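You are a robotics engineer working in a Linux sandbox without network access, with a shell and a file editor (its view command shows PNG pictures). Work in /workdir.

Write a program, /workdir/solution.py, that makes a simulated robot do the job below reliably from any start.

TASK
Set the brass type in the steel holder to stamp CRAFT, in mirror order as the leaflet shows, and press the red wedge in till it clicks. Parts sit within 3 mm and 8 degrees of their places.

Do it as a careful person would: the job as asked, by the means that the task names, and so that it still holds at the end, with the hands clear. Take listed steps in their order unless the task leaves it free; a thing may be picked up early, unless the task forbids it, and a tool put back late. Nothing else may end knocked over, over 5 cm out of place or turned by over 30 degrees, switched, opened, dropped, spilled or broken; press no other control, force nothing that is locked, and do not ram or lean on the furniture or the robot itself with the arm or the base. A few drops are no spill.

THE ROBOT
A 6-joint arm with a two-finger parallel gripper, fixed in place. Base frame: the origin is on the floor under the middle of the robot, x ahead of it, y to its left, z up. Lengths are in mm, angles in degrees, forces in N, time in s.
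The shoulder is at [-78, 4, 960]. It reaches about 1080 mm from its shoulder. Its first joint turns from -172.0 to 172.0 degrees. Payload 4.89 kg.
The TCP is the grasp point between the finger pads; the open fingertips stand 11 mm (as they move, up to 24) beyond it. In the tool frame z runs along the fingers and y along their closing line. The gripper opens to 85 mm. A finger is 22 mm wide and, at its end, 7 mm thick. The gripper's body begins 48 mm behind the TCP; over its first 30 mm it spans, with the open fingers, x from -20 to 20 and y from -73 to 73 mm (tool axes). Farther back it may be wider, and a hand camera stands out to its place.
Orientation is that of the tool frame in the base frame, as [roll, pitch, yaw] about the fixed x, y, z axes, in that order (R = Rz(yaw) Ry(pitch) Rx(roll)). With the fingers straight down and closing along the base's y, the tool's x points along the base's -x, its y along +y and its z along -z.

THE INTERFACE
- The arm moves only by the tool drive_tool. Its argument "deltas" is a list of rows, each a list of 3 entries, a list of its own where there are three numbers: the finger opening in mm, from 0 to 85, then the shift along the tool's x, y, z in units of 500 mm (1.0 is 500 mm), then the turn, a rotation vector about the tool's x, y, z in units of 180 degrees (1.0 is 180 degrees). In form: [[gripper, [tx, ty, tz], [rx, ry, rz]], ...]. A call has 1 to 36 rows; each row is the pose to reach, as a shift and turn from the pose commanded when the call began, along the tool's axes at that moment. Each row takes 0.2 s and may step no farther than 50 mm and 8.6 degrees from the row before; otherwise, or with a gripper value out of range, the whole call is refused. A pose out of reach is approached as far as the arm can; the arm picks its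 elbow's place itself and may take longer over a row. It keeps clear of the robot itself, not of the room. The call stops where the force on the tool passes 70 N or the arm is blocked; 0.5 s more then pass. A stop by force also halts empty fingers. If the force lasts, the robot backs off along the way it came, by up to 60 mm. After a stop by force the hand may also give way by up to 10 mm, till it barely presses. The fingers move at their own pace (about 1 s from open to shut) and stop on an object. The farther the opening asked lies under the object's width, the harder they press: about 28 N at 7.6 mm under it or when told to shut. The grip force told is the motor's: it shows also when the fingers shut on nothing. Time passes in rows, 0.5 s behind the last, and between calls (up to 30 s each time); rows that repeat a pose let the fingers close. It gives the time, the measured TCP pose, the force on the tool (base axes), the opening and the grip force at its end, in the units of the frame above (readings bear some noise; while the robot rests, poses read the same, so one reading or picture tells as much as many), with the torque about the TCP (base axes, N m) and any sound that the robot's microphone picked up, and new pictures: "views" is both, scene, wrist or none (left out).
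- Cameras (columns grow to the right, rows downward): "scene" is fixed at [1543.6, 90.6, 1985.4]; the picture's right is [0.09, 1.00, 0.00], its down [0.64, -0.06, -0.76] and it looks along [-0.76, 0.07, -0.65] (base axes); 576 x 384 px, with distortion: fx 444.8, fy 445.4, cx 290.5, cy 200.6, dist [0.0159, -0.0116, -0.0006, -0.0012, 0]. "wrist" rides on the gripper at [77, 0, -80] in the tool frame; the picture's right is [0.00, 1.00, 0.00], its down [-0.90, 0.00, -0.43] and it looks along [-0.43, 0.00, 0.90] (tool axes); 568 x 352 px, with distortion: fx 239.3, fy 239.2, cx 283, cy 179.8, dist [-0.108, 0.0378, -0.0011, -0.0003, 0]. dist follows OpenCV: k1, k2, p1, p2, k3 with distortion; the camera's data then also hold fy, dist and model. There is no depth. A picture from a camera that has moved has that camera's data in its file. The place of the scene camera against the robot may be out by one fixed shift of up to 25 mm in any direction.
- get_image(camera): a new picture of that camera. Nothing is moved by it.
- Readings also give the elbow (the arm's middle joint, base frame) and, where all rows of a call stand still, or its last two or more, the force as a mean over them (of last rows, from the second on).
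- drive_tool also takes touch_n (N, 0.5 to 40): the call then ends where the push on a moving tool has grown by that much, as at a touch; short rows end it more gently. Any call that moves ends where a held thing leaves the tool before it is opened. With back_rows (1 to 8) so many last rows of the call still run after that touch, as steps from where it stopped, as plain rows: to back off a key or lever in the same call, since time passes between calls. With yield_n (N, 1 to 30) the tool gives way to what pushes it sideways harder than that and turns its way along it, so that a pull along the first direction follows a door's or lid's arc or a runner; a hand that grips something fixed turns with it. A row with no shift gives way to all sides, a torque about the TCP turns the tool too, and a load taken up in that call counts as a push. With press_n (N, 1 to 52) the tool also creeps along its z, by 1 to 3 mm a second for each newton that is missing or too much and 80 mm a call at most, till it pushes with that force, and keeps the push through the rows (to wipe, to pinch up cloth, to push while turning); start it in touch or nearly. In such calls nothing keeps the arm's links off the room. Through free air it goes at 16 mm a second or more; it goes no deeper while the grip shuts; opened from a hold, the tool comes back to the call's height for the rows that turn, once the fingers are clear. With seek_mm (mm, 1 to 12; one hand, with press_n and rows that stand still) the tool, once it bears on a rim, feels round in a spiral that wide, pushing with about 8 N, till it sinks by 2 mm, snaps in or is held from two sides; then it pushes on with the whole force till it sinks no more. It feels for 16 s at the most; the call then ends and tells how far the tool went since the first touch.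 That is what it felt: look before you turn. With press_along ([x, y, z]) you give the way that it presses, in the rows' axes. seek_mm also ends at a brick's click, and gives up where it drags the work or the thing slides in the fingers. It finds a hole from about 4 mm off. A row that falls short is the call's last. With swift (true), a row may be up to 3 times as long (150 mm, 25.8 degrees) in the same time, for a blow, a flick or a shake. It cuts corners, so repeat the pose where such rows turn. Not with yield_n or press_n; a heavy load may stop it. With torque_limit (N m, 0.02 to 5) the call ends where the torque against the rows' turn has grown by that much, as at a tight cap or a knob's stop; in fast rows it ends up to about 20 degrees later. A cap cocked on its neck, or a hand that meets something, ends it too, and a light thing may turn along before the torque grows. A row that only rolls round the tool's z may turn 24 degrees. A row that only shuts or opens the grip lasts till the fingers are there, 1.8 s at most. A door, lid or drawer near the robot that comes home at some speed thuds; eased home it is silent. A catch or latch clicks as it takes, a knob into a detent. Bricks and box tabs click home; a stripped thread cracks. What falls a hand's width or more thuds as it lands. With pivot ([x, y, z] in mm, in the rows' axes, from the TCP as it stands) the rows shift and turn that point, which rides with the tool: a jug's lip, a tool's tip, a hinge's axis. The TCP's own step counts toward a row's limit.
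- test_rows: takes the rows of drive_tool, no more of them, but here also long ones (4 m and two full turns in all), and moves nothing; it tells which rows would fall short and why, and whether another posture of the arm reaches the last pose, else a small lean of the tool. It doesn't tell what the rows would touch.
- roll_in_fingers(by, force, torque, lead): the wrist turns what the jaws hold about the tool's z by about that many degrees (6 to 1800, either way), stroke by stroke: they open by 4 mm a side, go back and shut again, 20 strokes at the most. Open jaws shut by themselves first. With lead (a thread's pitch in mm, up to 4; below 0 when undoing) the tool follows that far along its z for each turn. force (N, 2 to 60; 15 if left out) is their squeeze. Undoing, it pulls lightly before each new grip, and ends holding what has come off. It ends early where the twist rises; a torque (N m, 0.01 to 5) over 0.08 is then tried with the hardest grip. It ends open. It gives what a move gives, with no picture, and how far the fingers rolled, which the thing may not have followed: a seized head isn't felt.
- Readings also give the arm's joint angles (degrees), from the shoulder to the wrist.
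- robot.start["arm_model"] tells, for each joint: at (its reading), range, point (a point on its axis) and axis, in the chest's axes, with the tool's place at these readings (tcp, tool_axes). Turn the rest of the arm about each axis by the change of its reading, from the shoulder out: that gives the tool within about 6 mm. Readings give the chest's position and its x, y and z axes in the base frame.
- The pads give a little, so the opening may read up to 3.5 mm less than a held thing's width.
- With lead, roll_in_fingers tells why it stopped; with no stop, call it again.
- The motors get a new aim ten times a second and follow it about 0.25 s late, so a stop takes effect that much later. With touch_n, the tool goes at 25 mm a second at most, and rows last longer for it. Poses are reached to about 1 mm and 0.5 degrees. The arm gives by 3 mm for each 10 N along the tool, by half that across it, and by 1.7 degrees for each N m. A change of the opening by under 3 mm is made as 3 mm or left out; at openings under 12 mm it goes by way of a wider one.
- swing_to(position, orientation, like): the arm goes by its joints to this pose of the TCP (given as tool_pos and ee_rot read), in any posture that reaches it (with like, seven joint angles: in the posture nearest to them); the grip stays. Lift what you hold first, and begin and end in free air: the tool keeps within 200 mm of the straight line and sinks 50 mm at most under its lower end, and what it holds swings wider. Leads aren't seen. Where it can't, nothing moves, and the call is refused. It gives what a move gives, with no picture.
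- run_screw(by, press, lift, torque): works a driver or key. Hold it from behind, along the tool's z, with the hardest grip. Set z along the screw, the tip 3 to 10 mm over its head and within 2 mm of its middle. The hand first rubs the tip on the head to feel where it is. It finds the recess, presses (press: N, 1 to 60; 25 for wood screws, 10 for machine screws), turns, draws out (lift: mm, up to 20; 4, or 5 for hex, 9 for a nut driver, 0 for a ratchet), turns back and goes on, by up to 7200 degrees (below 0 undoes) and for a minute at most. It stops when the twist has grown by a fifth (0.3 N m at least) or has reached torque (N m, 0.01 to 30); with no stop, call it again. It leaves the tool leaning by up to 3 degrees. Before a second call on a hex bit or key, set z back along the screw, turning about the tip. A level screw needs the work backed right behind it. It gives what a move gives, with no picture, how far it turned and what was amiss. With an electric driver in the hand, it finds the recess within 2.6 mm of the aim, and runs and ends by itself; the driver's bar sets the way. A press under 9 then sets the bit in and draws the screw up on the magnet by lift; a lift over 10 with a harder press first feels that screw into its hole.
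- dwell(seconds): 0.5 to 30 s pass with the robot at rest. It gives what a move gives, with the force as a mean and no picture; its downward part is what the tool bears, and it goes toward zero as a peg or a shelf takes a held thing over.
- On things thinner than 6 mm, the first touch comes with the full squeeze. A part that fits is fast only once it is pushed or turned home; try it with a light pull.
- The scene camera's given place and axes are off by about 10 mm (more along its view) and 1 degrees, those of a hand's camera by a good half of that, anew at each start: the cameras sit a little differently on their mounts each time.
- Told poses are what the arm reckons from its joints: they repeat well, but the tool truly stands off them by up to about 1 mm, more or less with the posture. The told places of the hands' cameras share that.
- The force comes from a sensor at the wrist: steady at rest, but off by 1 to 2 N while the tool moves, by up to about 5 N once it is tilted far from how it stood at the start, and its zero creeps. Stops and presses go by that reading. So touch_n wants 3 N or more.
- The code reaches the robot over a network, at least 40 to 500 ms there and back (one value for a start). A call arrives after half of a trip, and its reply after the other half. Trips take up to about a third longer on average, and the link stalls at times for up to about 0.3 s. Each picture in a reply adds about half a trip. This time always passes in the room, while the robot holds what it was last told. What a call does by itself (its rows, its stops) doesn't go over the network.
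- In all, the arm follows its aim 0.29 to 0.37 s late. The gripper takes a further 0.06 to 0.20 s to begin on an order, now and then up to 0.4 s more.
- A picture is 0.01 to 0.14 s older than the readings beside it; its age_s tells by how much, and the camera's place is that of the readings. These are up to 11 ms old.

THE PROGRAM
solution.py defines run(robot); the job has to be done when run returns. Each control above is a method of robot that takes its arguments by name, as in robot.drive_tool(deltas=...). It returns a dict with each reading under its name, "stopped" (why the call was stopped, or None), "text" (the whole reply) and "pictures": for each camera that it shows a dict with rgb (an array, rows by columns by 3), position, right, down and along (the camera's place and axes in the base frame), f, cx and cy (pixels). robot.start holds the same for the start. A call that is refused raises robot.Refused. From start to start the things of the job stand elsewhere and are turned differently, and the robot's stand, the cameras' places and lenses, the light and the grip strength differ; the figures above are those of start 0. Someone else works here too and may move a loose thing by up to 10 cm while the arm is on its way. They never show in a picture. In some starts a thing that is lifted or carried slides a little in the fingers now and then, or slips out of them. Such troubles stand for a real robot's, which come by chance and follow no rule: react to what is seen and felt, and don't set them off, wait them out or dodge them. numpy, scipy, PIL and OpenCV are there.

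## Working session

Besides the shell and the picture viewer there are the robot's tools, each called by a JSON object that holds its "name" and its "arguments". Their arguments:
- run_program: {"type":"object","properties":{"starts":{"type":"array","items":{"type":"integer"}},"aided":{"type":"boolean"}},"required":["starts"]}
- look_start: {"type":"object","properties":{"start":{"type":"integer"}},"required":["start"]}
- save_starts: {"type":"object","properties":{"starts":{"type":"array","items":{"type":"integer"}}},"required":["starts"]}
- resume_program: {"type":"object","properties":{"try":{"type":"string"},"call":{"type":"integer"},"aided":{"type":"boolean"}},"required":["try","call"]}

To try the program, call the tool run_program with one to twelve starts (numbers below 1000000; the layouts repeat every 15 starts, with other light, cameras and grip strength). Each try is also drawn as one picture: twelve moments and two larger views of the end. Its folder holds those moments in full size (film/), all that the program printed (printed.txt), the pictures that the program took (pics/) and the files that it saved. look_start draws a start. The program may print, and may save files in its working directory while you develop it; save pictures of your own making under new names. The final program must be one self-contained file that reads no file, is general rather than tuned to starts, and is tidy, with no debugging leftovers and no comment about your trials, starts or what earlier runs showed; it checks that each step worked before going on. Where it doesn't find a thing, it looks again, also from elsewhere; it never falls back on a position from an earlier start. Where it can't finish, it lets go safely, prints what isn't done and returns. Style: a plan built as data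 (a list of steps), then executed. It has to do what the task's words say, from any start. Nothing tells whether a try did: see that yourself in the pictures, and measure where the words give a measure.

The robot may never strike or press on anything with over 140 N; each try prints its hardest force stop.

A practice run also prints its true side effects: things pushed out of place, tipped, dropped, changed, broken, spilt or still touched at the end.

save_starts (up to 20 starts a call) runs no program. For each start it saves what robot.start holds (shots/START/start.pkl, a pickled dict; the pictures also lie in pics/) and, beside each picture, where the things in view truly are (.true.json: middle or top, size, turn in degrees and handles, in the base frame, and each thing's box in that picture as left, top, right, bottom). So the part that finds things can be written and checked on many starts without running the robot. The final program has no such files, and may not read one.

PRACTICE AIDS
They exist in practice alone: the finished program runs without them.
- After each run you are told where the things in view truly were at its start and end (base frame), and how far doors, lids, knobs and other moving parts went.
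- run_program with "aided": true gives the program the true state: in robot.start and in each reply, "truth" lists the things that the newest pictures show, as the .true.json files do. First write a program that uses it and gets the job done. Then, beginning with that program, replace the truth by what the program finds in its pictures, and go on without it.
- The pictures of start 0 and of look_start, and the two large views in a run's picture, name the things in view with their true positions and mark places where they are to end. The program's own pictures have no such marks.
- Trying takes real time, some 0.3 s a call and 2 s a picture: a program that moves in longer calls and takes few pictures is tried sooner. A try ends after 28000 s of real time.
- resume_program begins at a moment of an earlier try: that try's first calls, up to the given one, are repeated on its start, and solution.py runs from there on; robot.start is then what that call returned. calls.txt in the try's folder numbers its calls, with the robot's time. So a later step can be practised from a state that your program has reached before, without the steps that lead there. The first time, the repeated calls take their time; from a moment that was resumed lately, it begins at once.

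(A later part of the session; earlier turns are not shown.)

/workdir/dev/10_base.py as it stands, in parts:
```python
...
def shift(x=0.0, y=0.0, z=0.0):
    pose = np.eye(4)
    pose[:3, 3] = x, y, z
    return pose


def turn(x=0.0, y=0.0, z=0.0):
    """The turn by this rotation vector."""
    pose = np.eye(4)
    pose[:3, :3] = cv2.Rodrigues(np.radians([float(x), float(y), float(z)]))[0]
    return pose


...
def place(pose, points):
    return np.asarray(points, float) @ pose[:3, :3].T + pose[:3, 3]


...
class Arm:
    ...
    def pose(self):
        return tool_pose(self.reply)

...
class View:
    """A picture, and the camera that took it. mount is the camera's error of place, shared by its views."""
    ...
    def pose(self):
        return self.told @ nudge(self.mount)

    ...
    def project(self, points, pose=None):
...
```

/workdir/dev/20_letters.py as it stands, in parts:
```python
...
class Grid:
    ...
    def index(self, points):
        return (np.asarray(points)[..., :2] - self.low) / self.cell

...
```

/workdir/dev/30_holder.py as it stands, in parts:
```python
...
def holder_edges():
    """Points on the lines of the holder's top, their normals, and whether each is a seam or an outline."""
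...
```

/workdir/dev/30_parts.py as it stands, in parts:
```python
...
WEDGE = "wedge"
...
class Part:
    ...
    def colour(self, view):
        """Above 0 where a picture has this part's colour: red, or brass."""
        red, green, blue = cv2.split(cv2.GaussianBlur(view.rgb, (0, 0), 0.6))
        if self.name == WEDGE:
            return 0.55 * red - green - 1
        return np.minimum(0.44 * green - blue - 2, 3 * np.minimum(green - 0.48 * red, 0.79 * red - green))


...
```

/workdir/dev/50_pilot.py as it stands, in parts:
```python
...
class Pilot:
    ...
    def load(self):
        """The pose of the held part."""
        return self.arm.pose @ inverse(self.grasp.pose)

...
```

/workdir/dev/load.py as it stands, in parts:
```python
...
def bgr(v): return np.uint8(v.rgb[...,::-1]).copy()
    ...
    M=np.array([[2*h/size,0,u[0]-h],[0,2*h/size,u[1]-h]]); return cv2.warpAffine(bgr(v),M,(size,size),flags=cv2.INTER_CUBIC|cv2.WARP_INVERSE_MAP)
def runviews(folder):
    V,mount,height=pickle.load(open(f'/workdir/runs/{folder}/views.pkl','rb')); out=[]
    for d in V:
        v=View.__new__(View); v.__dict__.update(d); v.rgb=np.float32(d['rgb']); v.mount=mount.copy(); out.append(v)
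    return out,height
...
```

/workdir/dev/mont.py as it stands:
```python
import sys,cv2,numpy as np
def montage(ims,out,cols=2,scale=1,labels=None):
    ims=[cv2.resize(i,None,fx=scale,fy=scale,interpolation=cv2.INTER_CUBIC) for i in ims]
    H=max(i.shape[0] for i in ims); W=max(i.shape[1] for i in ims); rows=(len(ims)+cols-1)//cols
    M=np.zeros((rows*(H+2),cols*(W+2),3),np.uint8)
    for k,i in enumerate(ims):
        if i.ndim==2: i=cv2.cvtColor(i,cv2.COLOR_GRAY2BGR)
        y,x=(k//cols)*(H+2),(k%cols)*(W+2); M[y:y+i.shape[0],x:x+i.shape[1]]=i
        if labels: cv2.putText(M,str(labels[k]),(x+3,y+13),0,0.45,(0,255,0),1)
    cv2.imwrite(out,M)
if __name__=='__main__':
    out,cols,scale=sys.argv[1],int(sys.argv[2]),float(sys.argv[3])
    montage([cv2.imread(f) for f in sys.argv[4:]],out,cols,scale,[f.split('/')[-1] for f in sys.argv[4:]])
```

```bash
cd /workdir && cut -c1-190 runs/015_start2/dev.log | grep -v " look \|guess_pose" | grep -n "put_wedge" | head -3;  cut -c1-190 runs/015_start2/dev.log | grep -v " look \|guess_pose" | awk '/put_wedge/{c++} c>=1' | head -50
```

```text
160: 616.6 put_wedge  ...
189: 718.0 put_wedge  RAISED Trouble('wedge does not go into the slot')
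193: 737.7 put_wedge  ...
 616.6 put_wedge  ...
 647.3       examine wedge [ 912.7 -348.6  753.3] -> True [[ 908.5 -349.5  755.3] yaw 59.8 tilt 0.0]TRUE [908.0, -350.0, 755.0] yaw 60.0 tilt 0
 647.3     locate wedge -> None 
 657.9       refit wedge v81  q 0.013 (array([0. , 0.2, 0. ]), array([0. , 0. , 0.4])) [[ 908.4 -349.4  755.3] yaw 60.3 tilt 0.0] TRUE [908.0, -350.0, 755.0] yaw 60.0 tilt 0
 662.0       refit wedge v82  q 0.006 (array([-0.1, -0. ,  0. ]), array([ 0. ,  0. , -0.5])) [[ 908.3 -349.6  755.3] yaw 59.8 tilt 0.0] TRUE [908.0, -350.0, 755.0] yaw 60.0 tilt 0
 665.5     pick wedge G([[-4.5  0.  24.6] yaw 0.0 tilt 180.0] w21 c0.4 dn0) -> True gap 21.3
 665.5   fetch -> None 
 665.5   lower -43.30 ...
 669.9     fit_holder -> ([[ 786.9 -264.2  764.3] yaw -178.9 tilt 0.0], 0.71) TRUE [792.0, -264.0, 752.0] yaw -179.0 tilt 0
 669.9     refit wedge v83 hand q 0.003 (array([ 0.8,  0.6, -0.3]), array([ 0. ,  2.9, -0. ])) [[ 834.7 -263.9  811.3] yaw -178.9 tilt 3.0] TRUE [834.0, -264.0, 811.0] yaw -179.0 tilt 0
 669.9     refit wedge v83 hand q 0.008 (array([0.9, 0.6, 0. ]), array([ 0., -0.,  0.])) [[ 834.5 -263.9  811.6] yaw -178.9 tilt 0.1] TRUE [834.0, -264.0, 811.0] yaw -179.0 tilt 0
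 674.7     feel [  0.2   0.1 -14. ] 4.00 2.50 -> True [ 835.8 -262.7  817.2] F [-0.7, -0.4, 1.0] slot [-43.3   0.3  23. ]
 677.5     fit_holder -> ([[ 787.1 -264.3  764.3] yaw -178.9 tilt 0.0], 0.89) TRUE [792.0, -264.0, 752.0] yaw -179.0 tilt 0
 677.5     refit wedge v84 hand q 0.004 (array([-0.2,  0. , -0.5]), array([ 0. ,  1.7, -0. ])) [[ 829.9 -263.5  810.6] yaw -179.0 tilt 1.8] TRUE [830.0, -263.0, 811.0] yaw -179.0 tilt 0
 677.5     refit wedge v84 hand q 0.007 (array([0.3, 0. , 0. ]), array([-0.,  0.,  0.])) [[ 829.5 -263.5  811.1] yaw -179.0 tilt 0.1] TRUE [830.0, -263.0, 811.0] yaw -179.0 tilt 0
 687.0     feel [  0.    0.6 -14.2] 4.00 2.50 -> True [ 837.  -263.7  815.9] F [1.0, -0.3, 0.9] slot [-44.1   1.2  21.7]
 689.9     fit_holder -> ([[ 787.  -264.1  764.3] yaw -178.9 tilt 0.0], 0.93) TRUE [792.0, -264.0, 752.0] yaw -179.0 tilt 0
 689.9     refit wedge v85 hand q 0.004 (array([-0.4, -0. , -0.5]), array([ 0. ,  1.7, -0. ])) [[ 831.3 -264.   811. ] yaw -179.0 tilt 1.7] TRUE [831.0, -264.0, 811.0] yaw -179.0 tilt 0
 689.9     refit wedge v85 hand q 0.006 (array([-0.2, -0. , -0. ]), array([0., 0., 0.])) [[ 831.  -264.   811.4] yaw -179.0 tilt 0.1] TRUE [831.0, -264.0, 811.0] yaw -179.0 tilt 0
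 699.6     feel [  0.1  -0.3 -14.3] 4.00 2.50 -> True [ 837.  -261.4  816.1] F [0.7, -0.6, 0.0] slot [-44.3  -1.   21.9]
 702.4     fit_holder -> ([[ 787.1 -264.2  764.3] yaw -178.9 tilt 0.0], 0.92) TRUE [792.0, -264.0, 752.0] yaw -179.0 tilt 0
 702.4     refit wedge v86 hand q 0.003 (array([-0.3,  0. , -0.6]), array([-0. ,  2.3, -0. ])) [[ 831.  -263.9  810.5] yaw -178.9 tilt 2.2] TRUE [831.0, -264.0, 811.0] yaw -179.0 tilt 0
 702.4     refit wedge v86 hand q 0.009 (array([ 0.1,  0. , -0. ]), array([ 0., -0., -0.])) [[ 830.6 -263.9  811.2] yaw -178.9 tilt 0.1] TRUE [831.0, -264.0, 811.0] yaw -179.0 tilt 0
 708.8     feel [ -0.2  -0.2 -13.8] 4.00 2.50 -> True [ 836.9 -264.2  816.4] F [0.8, -0.1, 0.6] slot [-44.    1.9  22.2]
 711.6     fit_holder -> ([[ 787.  -264.3  764.3] yaw -178.8 tilt 0.0], 0.93) TRUE [792.0, -264.0, 752.0] yaw -179.0 tilt 0
 711.6     refit wedge v87 hand q 0.003 (array([-0.5, -0. , -0.6]), array([-0. ,  1.7, -0. ])) [[ 831.2 -263.7  810.4] yaw -178.9 tilt 1.6] TRUE [831.0, -264.0, 811.0] yaw -179.0 tilt 0
 711.6     refit wedge v87 hand q 0.007 (array([-0.1, -0. ,  0. ]), array([0., 0., 0.])) [[ 830.8 -263.7  811. ] yaw -178.9 tilt 0.1] TRUE [831.0, -264.0, 811.0] yaw -179.0 tilt 0
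 716.5     feel [  0.1   0.1 -13.9] 4.00 2.50 -> True [ 836.  -261.1  817.3] F [-0.4, -0.3, 1.6] slot [-43.3  -1.4  23.1]
 718.0   lower -43.30 RAISED Trouble('wedge does not go into the slot')
 718.0 put_wedge  RAISED Trouble('wedge does not go into the slot')
 718.0 recover  ...
 732.9     feel [ -0.  -0. -18.] -> True [ 903.8 -273.   780.1] F [0.5, -0.3, 1.0] slot [-118.8    5.8  -14.1]
 737.7   set_aside -> None 
 737.7 put_wedge  ...
 769.7       examine wedge [ 906.  -267.6  755.2] -> True [[ 906.2 -268.9  755.3] yaw 60.5 tilt 0.0]TRUE [906.0, -269.0, 755.0] yaw 60.0 tilt 0
 769.7     locate wedge -> None 
 779.9       refit wedge v96  q 0.010 (array([0.5, 0.1, 0. ]), array([ 0. ,  0. , -0.4])) [[ 906.4 -268.3  755.3] yaw 60.1 tilt 0.0] TRUE [906.0, -269.0, 755.0] yaw 60.0 tilt 0
 784.6       refit wedge v97  q 0.006 (array([-0.3, -0.1,  0. ]), array([ 0. ,  0. , -0.3])) [[ 906.3 -268.6  755.3] yaw 59.8 tilt 0.0] TRUE [906.0, -269.0, 755.0] yaw 60.0 tilt 0
 788.1     pick wedge G([[-4.5  0.  24.6] yaw 0.0 tilt 180.0] w21 c0.4 dn0) -> True gap 21.3
 788.1   fetch -> None 
 788.1   lower -43.30 ...
 792.4     fit_holder -> ([[ 788.2 -264.1  764.3] yaw -178.9 tilt 0.0], 0.74) TRUE [792.0, -264.0, 752.0] yaw -179.0 tilt 0
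 792.4     refit wedge v98 hand q 0.007 (array([ 0.3, -0.1, -0.8]), array([0. , 0.5, 0. ])) [[ 830.8 -263.9  810.3] yaw -179.0 tilt 0.4] TRUE [830.0, -264.0, 811.0] yaw -179.0 tilt 1
 792.4     refit wedge v98 hand q 0.008 (array([ 0.8, -0. , -0. ]), array([-0.,  0.,  0.])) [[ 830.2 -263.9  811.2] yaw -179.0 tilt 0.2] TRUE [830.0, -264.0, 811.0] yaw -179.0 tilt 1
 800.8     feel [  0.7   0.  -14. ] 4.00 2.50 -> True [ 838.2 -262.4  812.5] F [0.9, 0.3, 0.3] slot [-45.    0.   18.5]
 803.7     fit_holder -> ([[ 786.8 -264.2  764.3] yaw -178.9 tilt 0.0], 0.90) TRUE [792.0, -264.0, 752.0] yaw -179.0 tilt 0
 803.7     refit wedge v99 hand q 0.002 (array([-0.5, -0. , -0.5]), array([0. , 1.9, 0. ])) [[ 832.7 -263.1  811.6] yaw -179.0 tilt 2.1] TRUE [832.0, -263.0, 812.0] yaw -179.0 tilt 0
 803.7     refit wedge v99 hand q 0.007 (array([-0.2, -0. , -0. ]), array([-0., -0., -0.])) [[ 832.5 -263.1  812.1] yaw -179.0 tilt 0.2] TRUE [832.0, -263.0, 812.0] yaw -179.0 tilt 0
 809.9     feel [  0.3   0.3 -14.8] 4.00 2.50 -> True [ 834.8 -263.7  817. ] F [-0.6, -0.5, 1.4] slot [-43.2   1.1  23.1]
 812.7     fit_holder -> ([[ 784.5 -264.3  764.3] yaw -178.9 tilt 0.0], 0.88) TRUE [792.0, -264.0, 752.0] yaw -179.0 tilt 0
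```

```bash
cd /workdir && grep "fit_holder" runs/015_start2/dev.log | cut -c1-130 | head -24; cat > dev/t_hold.py <<'EOF'
exec(open('/workdir/dev/load.py').read())
def overlay(v,pose,scale=3,half=90):
    pts,nrm,seams=holder_edges()
    c=v.project(pose[:3,3]); 
    img=cv2.resize(bgr(v),None,fx=scale,fy=scale,interpolation=cv2.INTER_CUBIC)
    for p,s in zip(v.project(place(pose,pts)),seams):
        cv2.circle(img,(int((p[0]+.5)*scale),int((p[1]+.5)*scale)),1,(0,255,0) if s else (255,0,255),-1)
    return img
if __name__=='__main__':
    V,h=runviews(sys.argv[1]); ims=[]
    for k in map(int,sys.argv[2:]):
        v=V[k]; t=v.truth['type holder']; pose=shift(*t['centre'])@shift(z=12)@turn(z=t['yaw'])
        im=overlay(v,pose,2); ims.append(im[:, 200:-200])
    cv2.imwrite('/tmp/a.png',np.vstack([np.hstack(ims[i:i+2]) for i in range(0,len(ims),2)]))
EOF
python dev/t_hold.py 015_start2 83 84
```

```text
 133.5     fit_holder -> ([[ 793.4 -264.1  764.3] yaw 1.2 tilt 0.0], 0.85) TRUE [792.0, -264.0, 752.0] yaw -178.0 tilt 0
 254.9     fit_holder -> ([[ 792.7 -264.3  764.3] yaw 1.3 tilt 0.0], 0.76) TRUE [792.0, -264.0, 752.0] yaw -178.0 tilt 0
 286.4     fit_holder -> ([[ 791.9 -264.6  764.3] yaw 1.1 tilt 0.0], 0.48) TRUE [792.0, -264.0, 752.0] yaw -178.0 tilt 0
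 347.4     fit_holder -> ([[ 792.2 -264.7  764.3] yaw -178.9 tilt 0.0], 0.49) TRUE [792.0, -264.0, 752.0] yaw -178.0 tilt 0
 374.5     fit_holder -> ([[ 792.1 -264.5  764.3] yaw -178.9 tilt 0.0], 0.82) TRUE [792.0, -264.0, 752.0] yaw -179.0 tilt 0
 391.4     fit_holder -> ([[ 791.9 -264.7  764.3] yaw -178.9 tilt 0.0], 0.69) TRUE [792.0, -264.0, 752.0] yaw -179.0 tilt 0
 418.8     fit_holder -> ([[ 792.2 -264.8  764.3] yaw -178.9 tilt 0.0], 0.82) TRUE [792.0, -264.0, 752.0] yaw -179.0 tilt 0
 471.8     fit_holder -> ([[ 791.6 -264.5  764.3] yaw -178.9 tilt 0.0], 0.71) TRUE [792.0, -264.0, 752.0] yaw -179.0 tilt 0
 499.4     fit_holder -> ([[ 791.8 -264.5  764.3] yaw -178.9 tilt 0.0], 0.85) TRUE [792.0, -264.0, 752.0] yaw -179.0 tilt 0
 518.8     fit_holder -> ([[ 792.8 -263.9  764.3] yaw -178.9 tilt 0.0], 0.71) TRUE [792.0, -264.0, 752.0] yaw -179.0 tilt 0
 532.0     fit_holder -> ([[ 792.8 -263.9  764.3] yaw -179.0 tilt 0.0], 0.68) TRUE [792.0, -264.0, 752.0] yaw -179.0 tilt 0
 546.4     fit_holder -> ([[ 793.  -263.7  764.3] yaw -179.1 tilt 0.0], 0.71) TRUE [792.0, -264.0, 752.0] yaw -179.0 tilt 0
 574.7     fit_holder -> ([[ 792.8 -263.9  764.3] yaw -179.0 tilt 0.0], 0.87) TRUE [792.0, -264.0, 752.0] yaw -179.0 tilt 0
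 589.7     fit_holder -> ([[ 792.1 -264.3  764.3] yaw -178.9 tilt 0.0], 0.73) TRUE [792.0, -264.0, 752.0] yaw -179.0 tilt 0
 616.6     fit_holder -> ([[ 792.  -264.3  764.3] yaw -178.9 tilt 0.0], 0.90) TRUE [792.0, -264.0, 752.0] yaw -179.0 tilt 0
 669.9     fit_holder -> ([[ 786.9 -264.2  764.3] yaw -178.9 tilt 0.0], 0.71) TRUE [792.0, -264.0, 752.0] yaw -179.0 tilt 0
 677.5     fit_holder -> ([[ 787.1 -264.3  764.3] yaw -178.9 tilt 0.0], 0.89) TRUE [792.0, -264.0, 752.0] yaw -179.0 tilt 0
 689.9     fit_holder -> ([[ 787.  -264.1  764.3] yaw -178.9 tilt 0.0], 0.93) TRUE [792.0, -264.0, 752.0] yaw -179.0 tilt 0
 702.4     fit_holder -> ([[ 787.1 -264.2  764.3] yaw -178.9 tilt 0.0], 0.92) TRUE [792.0, -264.0, 752.0] yaw -179.0 tilt 0
 711.6     fit_holder -> ([[ 787.  -264.3  764.3] yaw -178.8 tilt 0.0], 0.93) TRUE [792.0, -264.0, 752.0] yaw -179.0 tilt 0
 792.4     fit_holder -> ([[ 788.2 -264.1  764.3] yaw -178.9 tilt 0.0], 0.74) TRUE [792.0, -264.0, 752.0] yaw -179.0 tilt 0
 803.7     fit_holder -> ([[ 786.8 -264.2  764.3] yaw -178.9 tilt 0.0], 0.90) TRUE [792.0, -264.0, 752.0] yaw -179.0 tilt 0
 812.7     fit_holder -> ([[ 784.5 -264.3  764.3] yaw -178.9 tilt 0.0], 0.88) TRUE [792.0, -264.0, 752.0] yaw -179.0 tilt 0
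 821.7     fit_holder -> ([[ 783.7 -264.2  764.3] yaw -178.9 tilt 0.0], 0.91) TRUE [792.0, -264.0, 752.0] yaw -179.0 tilt 0
```

View /tmp/a.png

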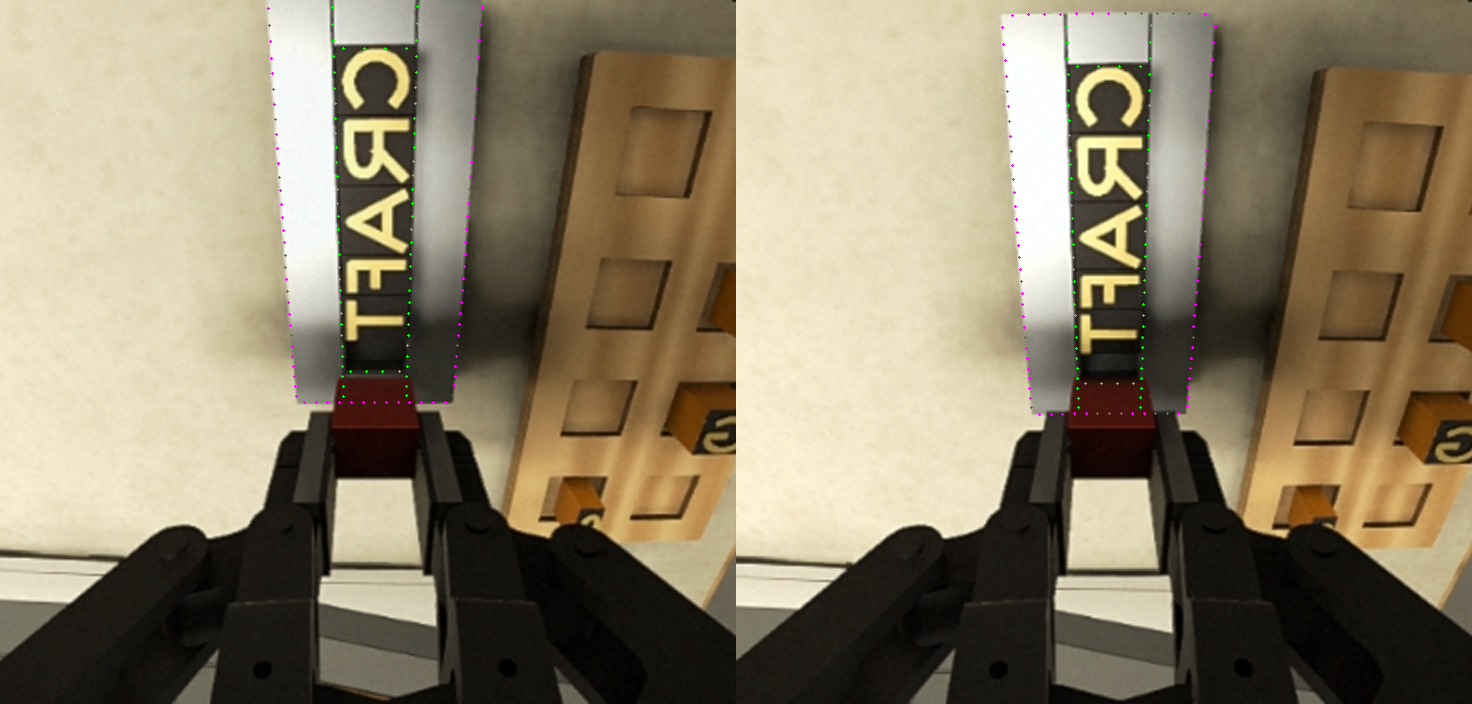

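```bash
cd /workdir && python dev/t_hold.py 015_start11 46 47; cut -c1-200 runs/015_start1/dev.log | grep -v " look \|guess_pose" | sed -n 8,75p
```

```text
 131.4     fit_holder -> ([[268.3 764.3 764.1] yaw 4.9 tilt 0.0], 0.90) TRUE [268.0, 764.0, 752.0] yaw 5.0 tilt 0
 131.4   locate_holder -> None 
 131.4   leads wedge (v8, v9, v10, v11..) [143.1 686.1 740.1] -> ([363.7 654.6 750.1], [  82.1 1064.1  750.1]) 
 131.4 find_catch  ...
 174.8       examine wedge [363.7 654.6 750.1] -> True [[365.9 656.2 748.1] yaw 38.1 tilt 90.0]TRUE [366.0, 656.0, 748.0] yaw -142.0 tilt 90
 174.8     locate wedge -> None 
 174.8     transfer -> (13.83, G([[-20.5   0.   11.8] yaw -0.0 tilt 120.0] w21 c3.2 dn60)) 
 181.4       refit wedge v32  q 0.008 (array([ 0. ,  0.1, -0. ]), array([-0.5,  0. ,  0. ])) [[365.8 656.2 748.1] yaw 38.6 tilt 90.0] TRUE [366.0, 656.0, 748.0] yaw -142.0 tilt 90
 184.9       refit wedge v33  q 0.004 (array([0. , 0. , 0.2]), array([ 0.,  0., -0.])) [[366.  656.4 748.1] yaw 38.6 tilt 90.0] TRUE [366.0, 656.0, 748.0] yaw -142.0 tilt 90
 188.1     pick wedge G([[-20.5   0.   11.8] yaw -0.0 tilt 120.0] w21 c3.2 dn60) -> True gap 21.3
 207.5       feel [ -0.  -0. -18.] -> True [358.7 671.6 766.8] F [0.6, 0.1, 0.2] slot [ 61.8 -98.6 -13.6]
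 211.7     set_aside -> None 
 242.1       examine wedge [338.3 671.3 755.5] -> True [[337.9 672.  755.1] yaw -0.0 tilt 0.0]TRUE [338.0, 672.0, 755.0] yaw 0.0 tilt 0
 242.1     locate wedge -> None 
 247.9       refit wedge v42  q 0.011 (array([-0.3,  0.1,  0. ]), array([0. , 0. , 0.1])) [[337.7 672.2 755.1] yaw 0.1 tilt 0.0] TRUE [338.0, 672.0, 755.0] yaw 0.0 tilt 0
 251.4       refit wedge v43  q 0.008 (array([ 0. , -0.2,  0. ]), array([ 0. ,  0. , -0.4])) [[337.7 672.  755.1] yaw -0.4 tilt 0.0] TRUE [338.0, 672.0, 755.0] yaw 0.0 tilt 0
 254.7 STOP stopped in row 3: the held thing left the tool; the commanded pose is now the measured one [[333.2 672.1 825.7] yaw -179.9 tilt 180.0] bend 80.8
 254.7     pick wedge G([[-4.5 -0.  24.6] yaw 180.0 tilt 180.0] w21 c0.2 dn0) RAISED Trouble('wedge slipped out of the fingers')
 254.7   fetch RAISED Trouble('wedge slipped out of the fingers')
 254.7 find_catch  RAISED Trouble('wedge slipped out of the fingers')
 254.7 recover  ...
 256.3 find_catch  ...
 290.8       examine wedge [337.6 672.1 755.1] -> True [[337.9 689.1 750.6] yaw -179.5 tilt 90.0]TRUE [338.0, 689.0, 751.0] yaw 0.0 tilt 90
 290.8     locate wedge -> None 
 290.8     transfer -> (14.58, G([[ 0.  21.5 11.9] yaw -90.0 tilt 120.0] w16 c4.2 dn60)) 
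 294.9       refit wedge v51  q 0.008 (array([0.1, 0. , 0.1]), array([0., 0., 0.])) [[337.8 689.2 750.6] yaw -179.5 tilt 90.0] TRUE [338.0, 689.0, 751.0] yaw 0.0 tilt 90
 298.3       refit wedge v52  q 0.043 (array([-0.4,  0. , -1.4]), array([-0. ,  0.1,  0. ])) [[338.2 687.8 750.6] yaw -179.4 tilt 90.0] TRUE [338.0, 689.0, 751.0] yaw 0.0 tilt 90
 299.6       refit wedge v53  q 0.044 (array([ 0.2,  0. , -0.1]), array([-0. , -0.8, -0. ])) [[338.  687.8 750.6] yaw 179.8 tilt 90.0] TRUE [338.0, 689.0, 751.0] yaw 0.0 tilt 90
 302.8     pick wedge G([[ 0.  21.5 11.9] yaw -90.0 tilt 120.0] w16 c4.2 dn60) -> True gap 15.9
 319.3       feel [ -0.  -0. -18.] -> True [359.4 671.3 766.1] F [0.6, 0.4, -0.6] slot [ 61.7 -98.6 -15. ]
 323.7     set_aside -> None 
 357.7       examine wedge [338.2 671.3 754.1] -> True [[338.1 671.8 755.1] yaw 89.6 tilt 0.0]TRUE [338.0, 671.0, 755.0] yaw 90.0 tilt 0
 357.7     locate wedge -> None 
 363.5       refit wedge v62  q 0.009 (array([-0.3,  0.2,  0. ]), array([0., 0., 0.])) [[337.9 671.5 755.1] yaw 89.7 tilt 0.0] TRUE [338.0, 671.0, 755.0] yaw 90.0 tilt 0
 367.1       refit wedge v63  q 0.011 (array([ 0. , -0.2,  0. ]), array([0. , 0. , 0.3])) [[338.2 671.5 755.1] yaw 89.9 tilt 0.0] TRUE [338.0, 671.0, 755.0] yaw 90.0 tilt 0
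 370.4     pick wedge G([[-4.5 -0.  24.6] yaw 180.0 tilt 180.0] w21 c0.2 dn0) -> True gap 21.3
 370.4   fetch -> None 
 370.4   lower 36.50 ...
 373.7     fit_holder -> ([[267.9 764.2 764.1] yaw 4.9 tilt 0.0], 0.80) TRUE [268.0, 764.0, 752.0] yaw 5.0 tilt 0
 373.7     refit wedge v64 hand q 0.125 (array([ 1.3,  1.8, -2.7]), array([-0. , -3.1, -0. ])) [[305.3 769.8 808.3] yaw 5.3 tilt 3.1] TRUE [304.0, 768.0, 811.0] yaw 5.0 tilt 0
 373.7     refit wedge v64 hand q 0.126 (array([ 2.8,  1.4, -4.7]), array([ 0., -0.,  0.])) [[306.9 769.6 806.4] yaw 5.3 tilt 0.1] TRUE [304.0, 768.0, 811.0] yaw 5.0 tilt 0
 378.4     feel [  0.   -0.8 -13.9] 4.00 2.50 -> False [297.4 765.6 811.2] F [-0.3, 0.5, 0.4] slot [36.5 -0.1 12.7]
 381.1     feel [ -0.  -0. -11.] 4.00 1.20 -> False [297.3 765.4 800.6] F [0.3, 0.7, -0.1] slot [36.4 -0.3  2.1]
 386.5     feel [-0. -0. -9.] 3.00 0.60 -> True [297.1 765.5 793.6] F [0.2, 0.7, 0.3] slot [36.2 -0.1 -4.9]
 394.1   feel [13.   1.1  0. ] 3.00 0.60 -> False [308.3 766.1 796.2] F [-3.0, 0.7, 0.2] slot [47.3 -0.5 -2.4]
 394.1 find_catch  RAISED Trouble("the wedge did not meet the slot's end")
 394.1 recover  ...
 406.9     feel [ -0.  -0. -18.] -> True [330.8 673.9 779.7] F [0.2, 0.7, 0.7] slot [ 61.3 -98.5 -18.8]
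 411.2   set_aside -> None 
 411.2 find_catch  ...
 441.7       examine wedge [337.4 671.3 750.3] -> True [[333.9 672.3 755.1] yaw 149.8 tilt 0.0]TRUE [334.0, 672.0, 755.0] yaw -30.0 tilt 0
 441.7     locate wedge -> None 
 447.3       refit wedge v73  q 0.011 (array([-0.2,  0. ,  0. ]), array([0. , 0. , 0.2])) [[334.  672.1 755.1] yaw 150.0 tilt 0.0] TRUE [334.0, 672.0, 755.0] yaw -30.0 tilt 0
 450.7       refit wedge v74  q 0.008 (array([ 0.1, -0.1,  0. ]), array([0. , 0. , 0.5])) [[334.  672.3 755.1] yaw 150.5 tilt 0.0] TRUE [334.0, 672.0, 755.0] yaw -30.0 tilt 0
 454.2     pick wedge G([[-4.5 -0.  24.6] yaw 180.0 tilt 180.0] w21 c0.2 dn0) -> True gap 21.3
 454.2   fetch -> None 
 454.2   lower 36.50 ...
 459.0     fit_holder -> ([[268.1 763.8 764.1] yaw 4.7 tilt 0.0], 0.78) TRUE [269.0, 764.0, 752.0] yaw 5.0 tilt 0
 459.0     refit wedge v75 hand q 0.186 (array([  6.6,   0. , -10.5]), array([ 0. , 13.9, -0. ])) [[310.1 767.7 800.7] yaw 5.0 tilt 14.1] TRUE [303.0, 767.0, 810.0] yaw -175.0 tilt 0
 459.0   lower 36.50 RAISED Trouble('wedge has shifted in the fingers')
 459.0 find_catch  RAISED Trouble('wedge has shifted in the fingers')
 459.0 recover  ...
 469.8     feel [ -0.  -0. -18.] -> True [334.6 673.2 780.9] F [0.8, 0.3, 0.5] slot [ 61.7 -98.1 -12.9]
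 474.0   set_aside -> None 
 474.0 find_catch  ...
 509.7       examine wedge [337.6 671.2 756.2] -> True [[337.1 671.8 755.1] yaw 150.7 tilt 0.0]TRUE [337.0, 672.0, 755.0] yaw 150.0 tilt 0
 509.7     locate wedge -> None 
 520.7       refit wedge v84  q 0.014 (array([-0.3,  0.1,  0. ]), array([ 0. ,  0. , -0.1])) [[337.4 671.6 755.1] yaw 150.5 tilt 0.0] TRUE [337.0, 672.0, 755.0] yaw 150.0 tilt 0
```

View /tmp/a.png

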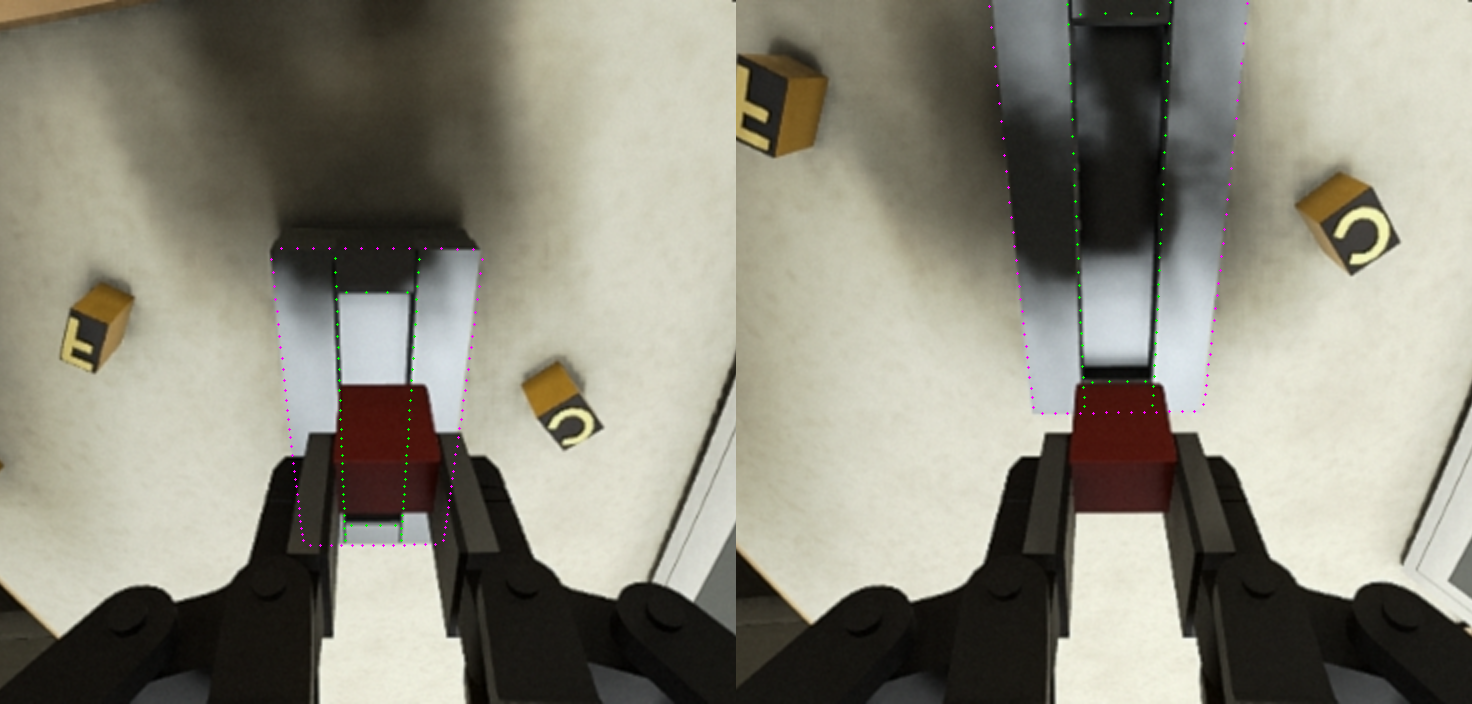

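```bash
cd /workdir && cat > dev/t_col.py <<'EOF'
exec(open('/workdir/dev/load.py').read())
ims=[]
for f,k in [('015_start11',46),('015_start11',47),('015_start1',64),('015_start1',75),('015_start2',83),('015_start1',52)]:
    V,h=runviews(f); v=V[k]; w=Part(WEDGE)
    im=bgr(v)[170:290,230:350]; c=w.colour(v)[170:290,230:350]
    m=np.uint8(np.clip(128+c*8,0,255))
    ims.append(np.vstack([cv2.resize(im,None,fx=2,fy=2),cv2.cvtColor(cv2.resize(m,None,fx=2,fy=2),cv2.COLOR_GRAY2BGR)]))
    print(f,k,[tuple(v.rgb[y,290].astype(int).tolist()) for y in range(195,265,8)])
cv2.imwrite('/tmp/a.png',np.hstack(ims))
EOF
python dev/t_col.py; ls dev/*.py | tr '\n' ' '
```

```text
015_start11 46 [(65, 19, 14), (68, 19, 12), (71, 20, 13), (71, 19, 12), (72, 19, 12), (61, 26, 23), (64, 30, 28), (63, 29, 27), (17, 17, 15)]
015_start11 47 [(67, 20, 13), (70, 21, 13), (72, 20, 13), (74, 21, 14), (76, 22, 14), (66, 28, 27), (66, 31, 28), (69, 33, 31), (228, 228, 210)]
015_start1 64 [(173, 176, 180), (95, 101, 104), (8, 9, 11), (49, 13, 8), (46, 11, 9), (26, 5, 3), (23, 4, 3), (47, 22, 21), (56, 28, 26)]
015_start1 75 [(218, 221, 226), (145, 150, 155), (2, 2, 2), (55, 17, 10), (46, 13, 6), (30, 5, 2), (49, 25, 22), (55, 30, 29), (61, 32, 29)]
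015_start2 83 [(63, 22, 12), (68, 20, 13), (67, 16, 9), (29, 8, 5), (23, 7, 5), (19, 6, 4), (222, 213, 182), (223, 214, 184), (221, 213, 182)]
015_start1 52 [(42, 40, 32), (20, 7, 4), (28, 8, 4), (36, 11, 7), (35, 13, 7), (32, 8, 4), (14, 3, 0), (83, 61, 49), (155, 149, 129)]
dev/10_base.py dev/20_letters.py dev/30_holder.py dev/30_parts.py dev/40_relief.py dev/50_pilot.py dev/51_eye.py dev/52_hand.py dev/53_job.py dev/appendix.py dev/collect.py dev/ed.py dev/exp_probe.py dev/exp_wedge.py dev/exp_wedge2.py dev/learn.py dev/load.py dev/look_holder.py dev/mini.py dev/mont.py dev/strokes.py dev/t_col.py dev/t_fp.py dev/t_hand.py dev/t_hold.py dev/t_holder.py dev/t_inhand.py dev/t_let.py dev/t_let2.py dev/t_parts.py dev/t_relief.py dev/v0.py 
```

View /tmp/a.png

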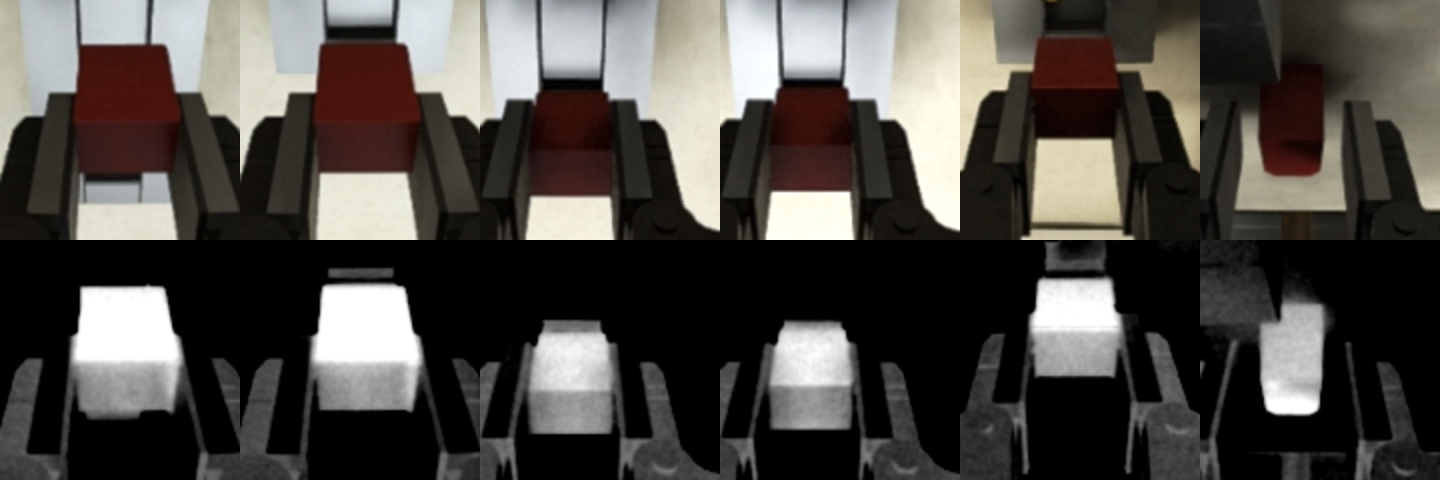

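```bash
cd /workdir && cut -c1-200 runs/015_start12/dev.log | grep -v " look " | sed -n 8,50p
```

```text
 122.9   locate_holder -> None 
 122.9   leads wedge (v0, v1, v2, v3..) [ 769.5 -282.9  740.1] -> ([ 949.  -341.7  750.1]) 
 122.9 find_catch  ...
 139.0         guess_pose -> (([[ 951.6 -342.8  747.3] yaw 10.6 tilt 87.6], 0.01), ([[ 951.8 -343.1  747.5] yaw 5.6 tilt 92.9], 0.01), ([[ 951.8 -343.1  747.5] yaw 5.7 tilt 93.0], 0.01), ([[ 951.2 -34
 146.7         guess_pose -> (([[ 951.5 -342.8  747.1] yaw 22.7 tilt 88.9], 0.01), ([[ 951.5 -343.4  748. ] yaw -29.3 tilt 92.9], 0.02), ([[ 951.5 -343.4  748. ] yaw -27.9 tilt 92.9], 0.02), ([[ 951.4
 146.7       examine wedge [ 949.  -341.7  750.1] -> True [[ 951.5 -342.8  748.1] yaw -51.3 tilt 90.0]TRUE [952.0, -343.0, 748.0] yaw 129.0 tilt 90
 146.7     locate wedge -> None 
 146.7     transfer -> (27.37, G([[-21.6  -0.  -10.7] yaw 0.0 tilt 76.0] w21 c1.6 dn-14)) 
 151.4       refit wedge v29  q 0.016 (array([ 0. , -0.2, -0.8]), array([ 0.2,  0. , -0. ])) [[ 950.9 -342.3  748.1] yaw -51.6 tilt 90.0] TRUE [952.0, -343.0, 748.0] yaw 129.0 tilt 90
 154.7       refit wedge v30  q 0.015 (array([ 0. , -0.2,  0.1]), array([ 0.1, -0. , -0. ])) [[ 950.8 -342.5  748.1] yaw -51.7 tilt 90.0] TRUE [952.0, -343.0, 748.0] yaw 129.0 tilt 90
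 157.7     pick wedge G([[-21.6  -0.  -10.7] yaw 0.0 tilt 76.0] w21 c1.6 dn-14) -> True gap 21.3
 168.6       feel [ -0.  -0. -18.] -> True [ 704.5 -337.7  770.1] F [-0.5, -1.4, 1.7] slot [-122.3   83.6  -13.8]
 172.5     set_aside -> None 
 185.8         guess_pose -> (([[ 709.6 -327.1  747.8] yaw -97.7 tilt 90.5], 0.01), ([[ 709.8 -326.7  748. ] yaw -82.9 tilt 89.6], 0.02), ([[ 709.8 -326.7  747.9] yaw -92.5 tilt 89.5], 0.02), ([[ 709.
 204.5         guess_pose -> (([[ 709.5 -327.1  747.7] yaw -161.8 tilt 90.3], 0.01), ([[ 709.9 -326.6  747.6] yaw 63.0 tilt 90.7], 0.03), ([[ 709.9 -326.6  747.6] yaw 62.7 tilt 90.7], 0.03), ([[ 709.7
 204.5       examine wedge [ 709.5 -328.   748.3] -> True [[ 709.5 -327.1  748.1] yaw 59.7 tilt 90.0]TRUE [710.0, -327.0, 748.0] yaw -120.0 tilt 90
 204.5     locate wedge -> None 
 204.5     transfer -> (13.63, G([[-20.5   0.   11.8] yaw -0.0 tilt 120.0] w21 c3.2 dn60)) 
 210.5       refit wedge v39  q 0.013 (array([ 0. , -0.1, -0. ]), array([-0.1,  0. ,  0. ])) [[ 709.6 -327.2  748.1] yaw 59.8 tilt 90.0] TRUE [710.0, -327.0, 748.0] yaw -120.0 tilt 90
 213.8       refit wedge v40  q 0.467 None None TRUE [710.0, -327.0, 748.0] yaw -120.0 tilt 90
 213.8     pick wedge G([[-20.5   0.   11.8] yaw -0.0 tilt 120.0] w21 c3.2 dn60) -> False gap 32.7
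 225.0         guess_pose -> (([[ 709.6 -327.2  747.9] yaw -68.6 tilt 90.1], 0.01), ([[ 709.8 -326.8  747.7] yaw -116.4 tilt 86.9], 0.01), ([[ 709.8 -326.8  747.7] yaw -116.4 tilt 86.9], 0.01), ([[ 70
 248.9         guess_pose -> (([[ 709.6 -327.1  747.6] yaw -102.0 tilt 90.5], 0.01), ([[ 710.  -326.6  747.5] yaw -93.1 tilt 89.4], 0.03), ([[ 710.  -326.6  747.5] yaw -93.0 tilt 89.4], 0.03), ([[ 709
 248.9       examine wedge [ 709.6 -327.2  748.1] -> True [[ 709.6 -327.1  748.1] yaw 59.6 tilt 90.0]TRUE [710.0, -327.0, 748.0] yaw -120.0 tilt 90
 248.9     locate wedge -> None 
 248.9     transfer -> (13.63, G([[-20.5   0.   11.8] yaw -0.0 tilt 120.0] w21 c3.2 dn60)) 
 254.6       refit wedge v48  q 0.014 (array([ 0. ,  0.1, -0. ]), array([-0.3,  0. ,  0. ])) [[ 709.6 -327.1  748.1] yaw 59.9 tilt 90.0] TRUE [710.0, -327.0, 748.0] yaw -120.0 tilt 90
 257.8       refit wedge v49  q 0.464 None None TRUE [710.0, -327.0, 748.0] yaw -120.0 tilt 90
 257.8     pick wedge G([[-20.5   0.   11.8] yaw -0.0 tilt 120.0] w21 c3.2 dn60) -> False gap 33.1
 269.2         guess_pose -> (([[ 709.5 -327.1  748.3] yaw -179.4 tilt 90.5], 0.02), ([[ 709.8 -326.7  748.3] yaw -134.2 tilt 86.8], 0.02), ([[ 709.8 -326.7  748.3] yaw -133.9 tilt 86.8], 0.02), ([[ 7
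 293.1         guess_pose -> (([[ 709.5 -327.1  747.8] yaw 153.8 tilt 90.1], 0.02), ([[ 709.8 -326.6  747.8] yaw 139.2 tilt 90.1], 0.03), ([[ 709.8 -326.6  747.8] yaw 138.3 tilt 90.2], 0.03), ([[ 709.
 293.1       examine wedge [ 709.6 -327.1  748.1] -> True [[ 709.5 -327.1  748.1] yaw 59.6 tilt 90.0]TRUE [710.0, -327.0, 748.0] yaw -120.0 tilt 90
 293.1     locate wedge -> None 
 293.1     transfer -> (13.63, G([[-20.5   0.   11.8] yaw -0.0 tilt 120.0] w21 c3.2 dn60)) 
 298.9       refit wedge v57  q 0.014 (array([ 0. , -0.2, -0. ]), array([ 0.1, -0. , -0. ])) [[ 709.7 -327.2  748.1] yaw 59.5 tilt 90.0] TRUE [710.0, -327.0, 748.0] yaw -120.0 tilt 90
 302.1       refit wedge v58  q 0.465 None None TRUE [710.0, -327.0, 748.0] yaw -120.0 tilt 90
 302.1     pick wedge G([[-20.5   0.   11.8] yaw -0.0 tilt 120.0] w21 c3.2 dn60) -> False gap 33.1
 313.6         guess_pose -> (([[ 709.5 -327.2  747.9] yaw -142.4 tilt 90.3], 0.01), ([[ 709.7 -326.8  747.8] yaw -121.5 tilt 87.0], 0.01), ([[ 709.7 -326.8  747.9] yaw -121.4 tilt 87.0], 0.01), ([[ 7
 337.4         guess_pose -> (([[ 709.5 -327.1  747.5] yaw -171.9 tilt 90.3], 0.01), ([[ 709.8 -326.6  747.5] yaw 167.4 tilt 90.0], 0.03), ([[ 709.8 -326.6  747.5] yaw 161.0 tilt 90.0], 0.03), ([[ 709
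 337.4       examine wedge [ 709.7 -327.2  748.1] -> True [[ 709.5 -327.1  748.1] yaw 59.6 tilt 90.0]TRUE [710.0, -327.0, 748.0] yaw -120.0 tilt 90
 337.4     locate wedge -> None 
 337.4     transfer -> (13.63, G([[-20.5   0.   11.8] yaw -0.0 tilt 120.0] w21 c3.2 dn60)) 
 343.5       refit wedge v66  q 0.013 (array([ 0. , -0.3,  0.4]), array([ 0.,  0., -0.])) [[ 709.9 -326.9  748.1] yaw 59.6 tilt 90.0] TRUE [710.0, -327.0, 748.0] yaw -120.0 tilt 90
```

```bash
cd /workdir && cat > dev/t_col.py <<'EOF'
exec(open('/workdir/dev/load.py').read())
ims=[]
for f,k in [('015_start12',39),('015_start12',40),('015_start12',49)]:
    V,h=runviews(f); v=V[k]; w=Part(WEDGE)
    im=bgr(v)[120:310,200:380]; c=w.colour(v)[120:310,200:380]
    m=np.uint8(np.clip(128+c*8,0,255))
    ims.append(np.vstack([cv2.resize(im,None,fx=2,fy=2),cv2.cvtColor(cv2.resize(m,None,fx=2,fy=2),cv2.COLOR_GRAY2BGR)]))
    print(f,k,[tuple(v.rgb[y,290].astype(int).tolist()) for y in range(175,265,8)])
cv2.imwrite('/tmp/a.png',np.hstack(ims))
EOF
python dev/t_col.py
```

```text
bash:  3476 Killed                     python dev/t_col.py
```

View /tmp/a.png

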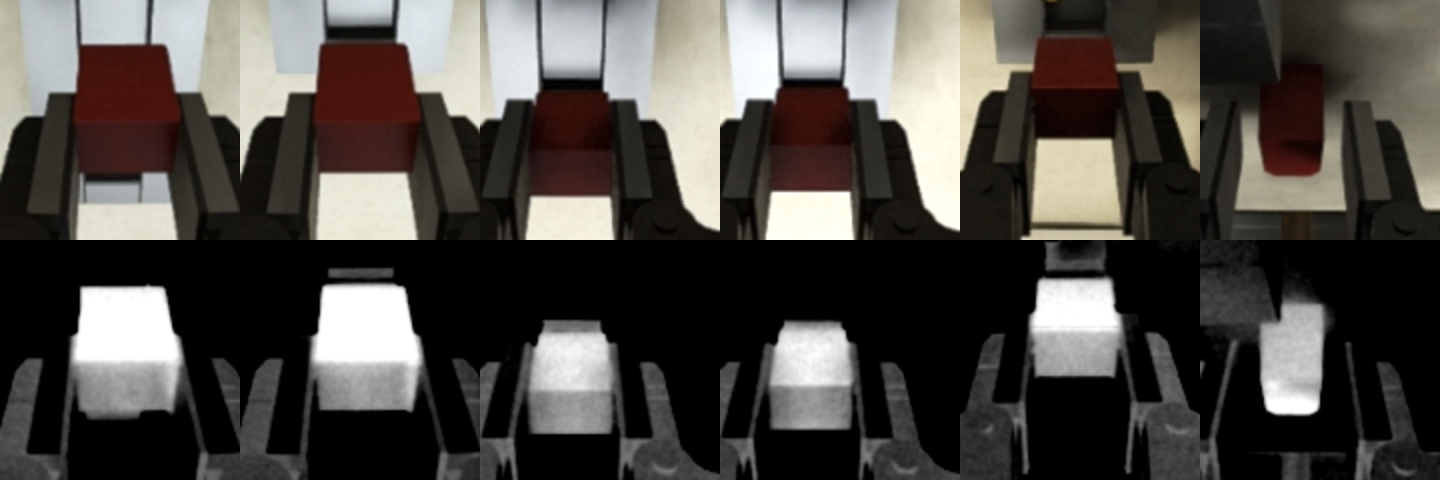

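```bash
cd /workdir && du -sh runs; df -h . | tail -1; python - <<'EOF'
import re,pickle
s=open('dev/load.py').read()
a=s.index('def runviews'); b=s.index('def tn')
s=s[:a]+'''class Lazy:
    def __init__(s,V,mount): s.V,s.mount=V,mount
    def __len__(s): return len(s.V)
    def __getitem__(s,k):
        d=s.V[k]; v=View.__new__(View); v.__dict__.update(d); v.rgb=np.float32(d['rgb']); v.mount=s.mount.copy(); v.n=k; return v
def runviews(folder):
    V,mount,height=pickle.load(open(f'/workdir/runs/{folder}/views.pkl','rb'))
    return Lazy(V,mount),height
'''+s[b:]
open('dev/load.py','w').write(s)
for f,n in (('015_start12',70),('015_start11',100),('015_start1',130),('015_start2',130)):
    p=f'runs/{f}/views.pkl'; V,m,h=pickle.load(open(p,'rb')); pickle.dump((V[:n],m,h),open(p,'wb')); del V
EOF
du -sh runs; python dev/t_col.py
```

```text
3.3G	runs
/dev/vda        252G  4.9G   77G   7% /
2.2G	runs
015_start12 39 [(205, 191, 160), (204, 192, 160), (205, 194, 163), (208, 196, 163), (205, 192, 160), (209, 197, 167), (210, 195, 164), (80, 67, 49), (83, 71, 54), (83, 71, 54), (84, 72, 56), (84, 72, 55)]
015_start12 40 [(54, 48, 37), (35, 21, 15), (43, 13, 8), (47, 12, 7), (51, 14, 8), (169, 95, 83), (185, 105, 93), (225, 204, 172), (219, 205, 173), (223, 211, 179), (220, 207, 175), (224, 213, 182)]
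015_start12 49 [(49, 43, 34), (29, 15, 10), (38, 10, 6), (43, 12, 7), (47, 13, 7), (154, 85, 76), (170, 94, 83), (200, 185, 156), (198, 186, 158), (202, 191, 161), (199, 188, 159), (205, 194, 165)]
```

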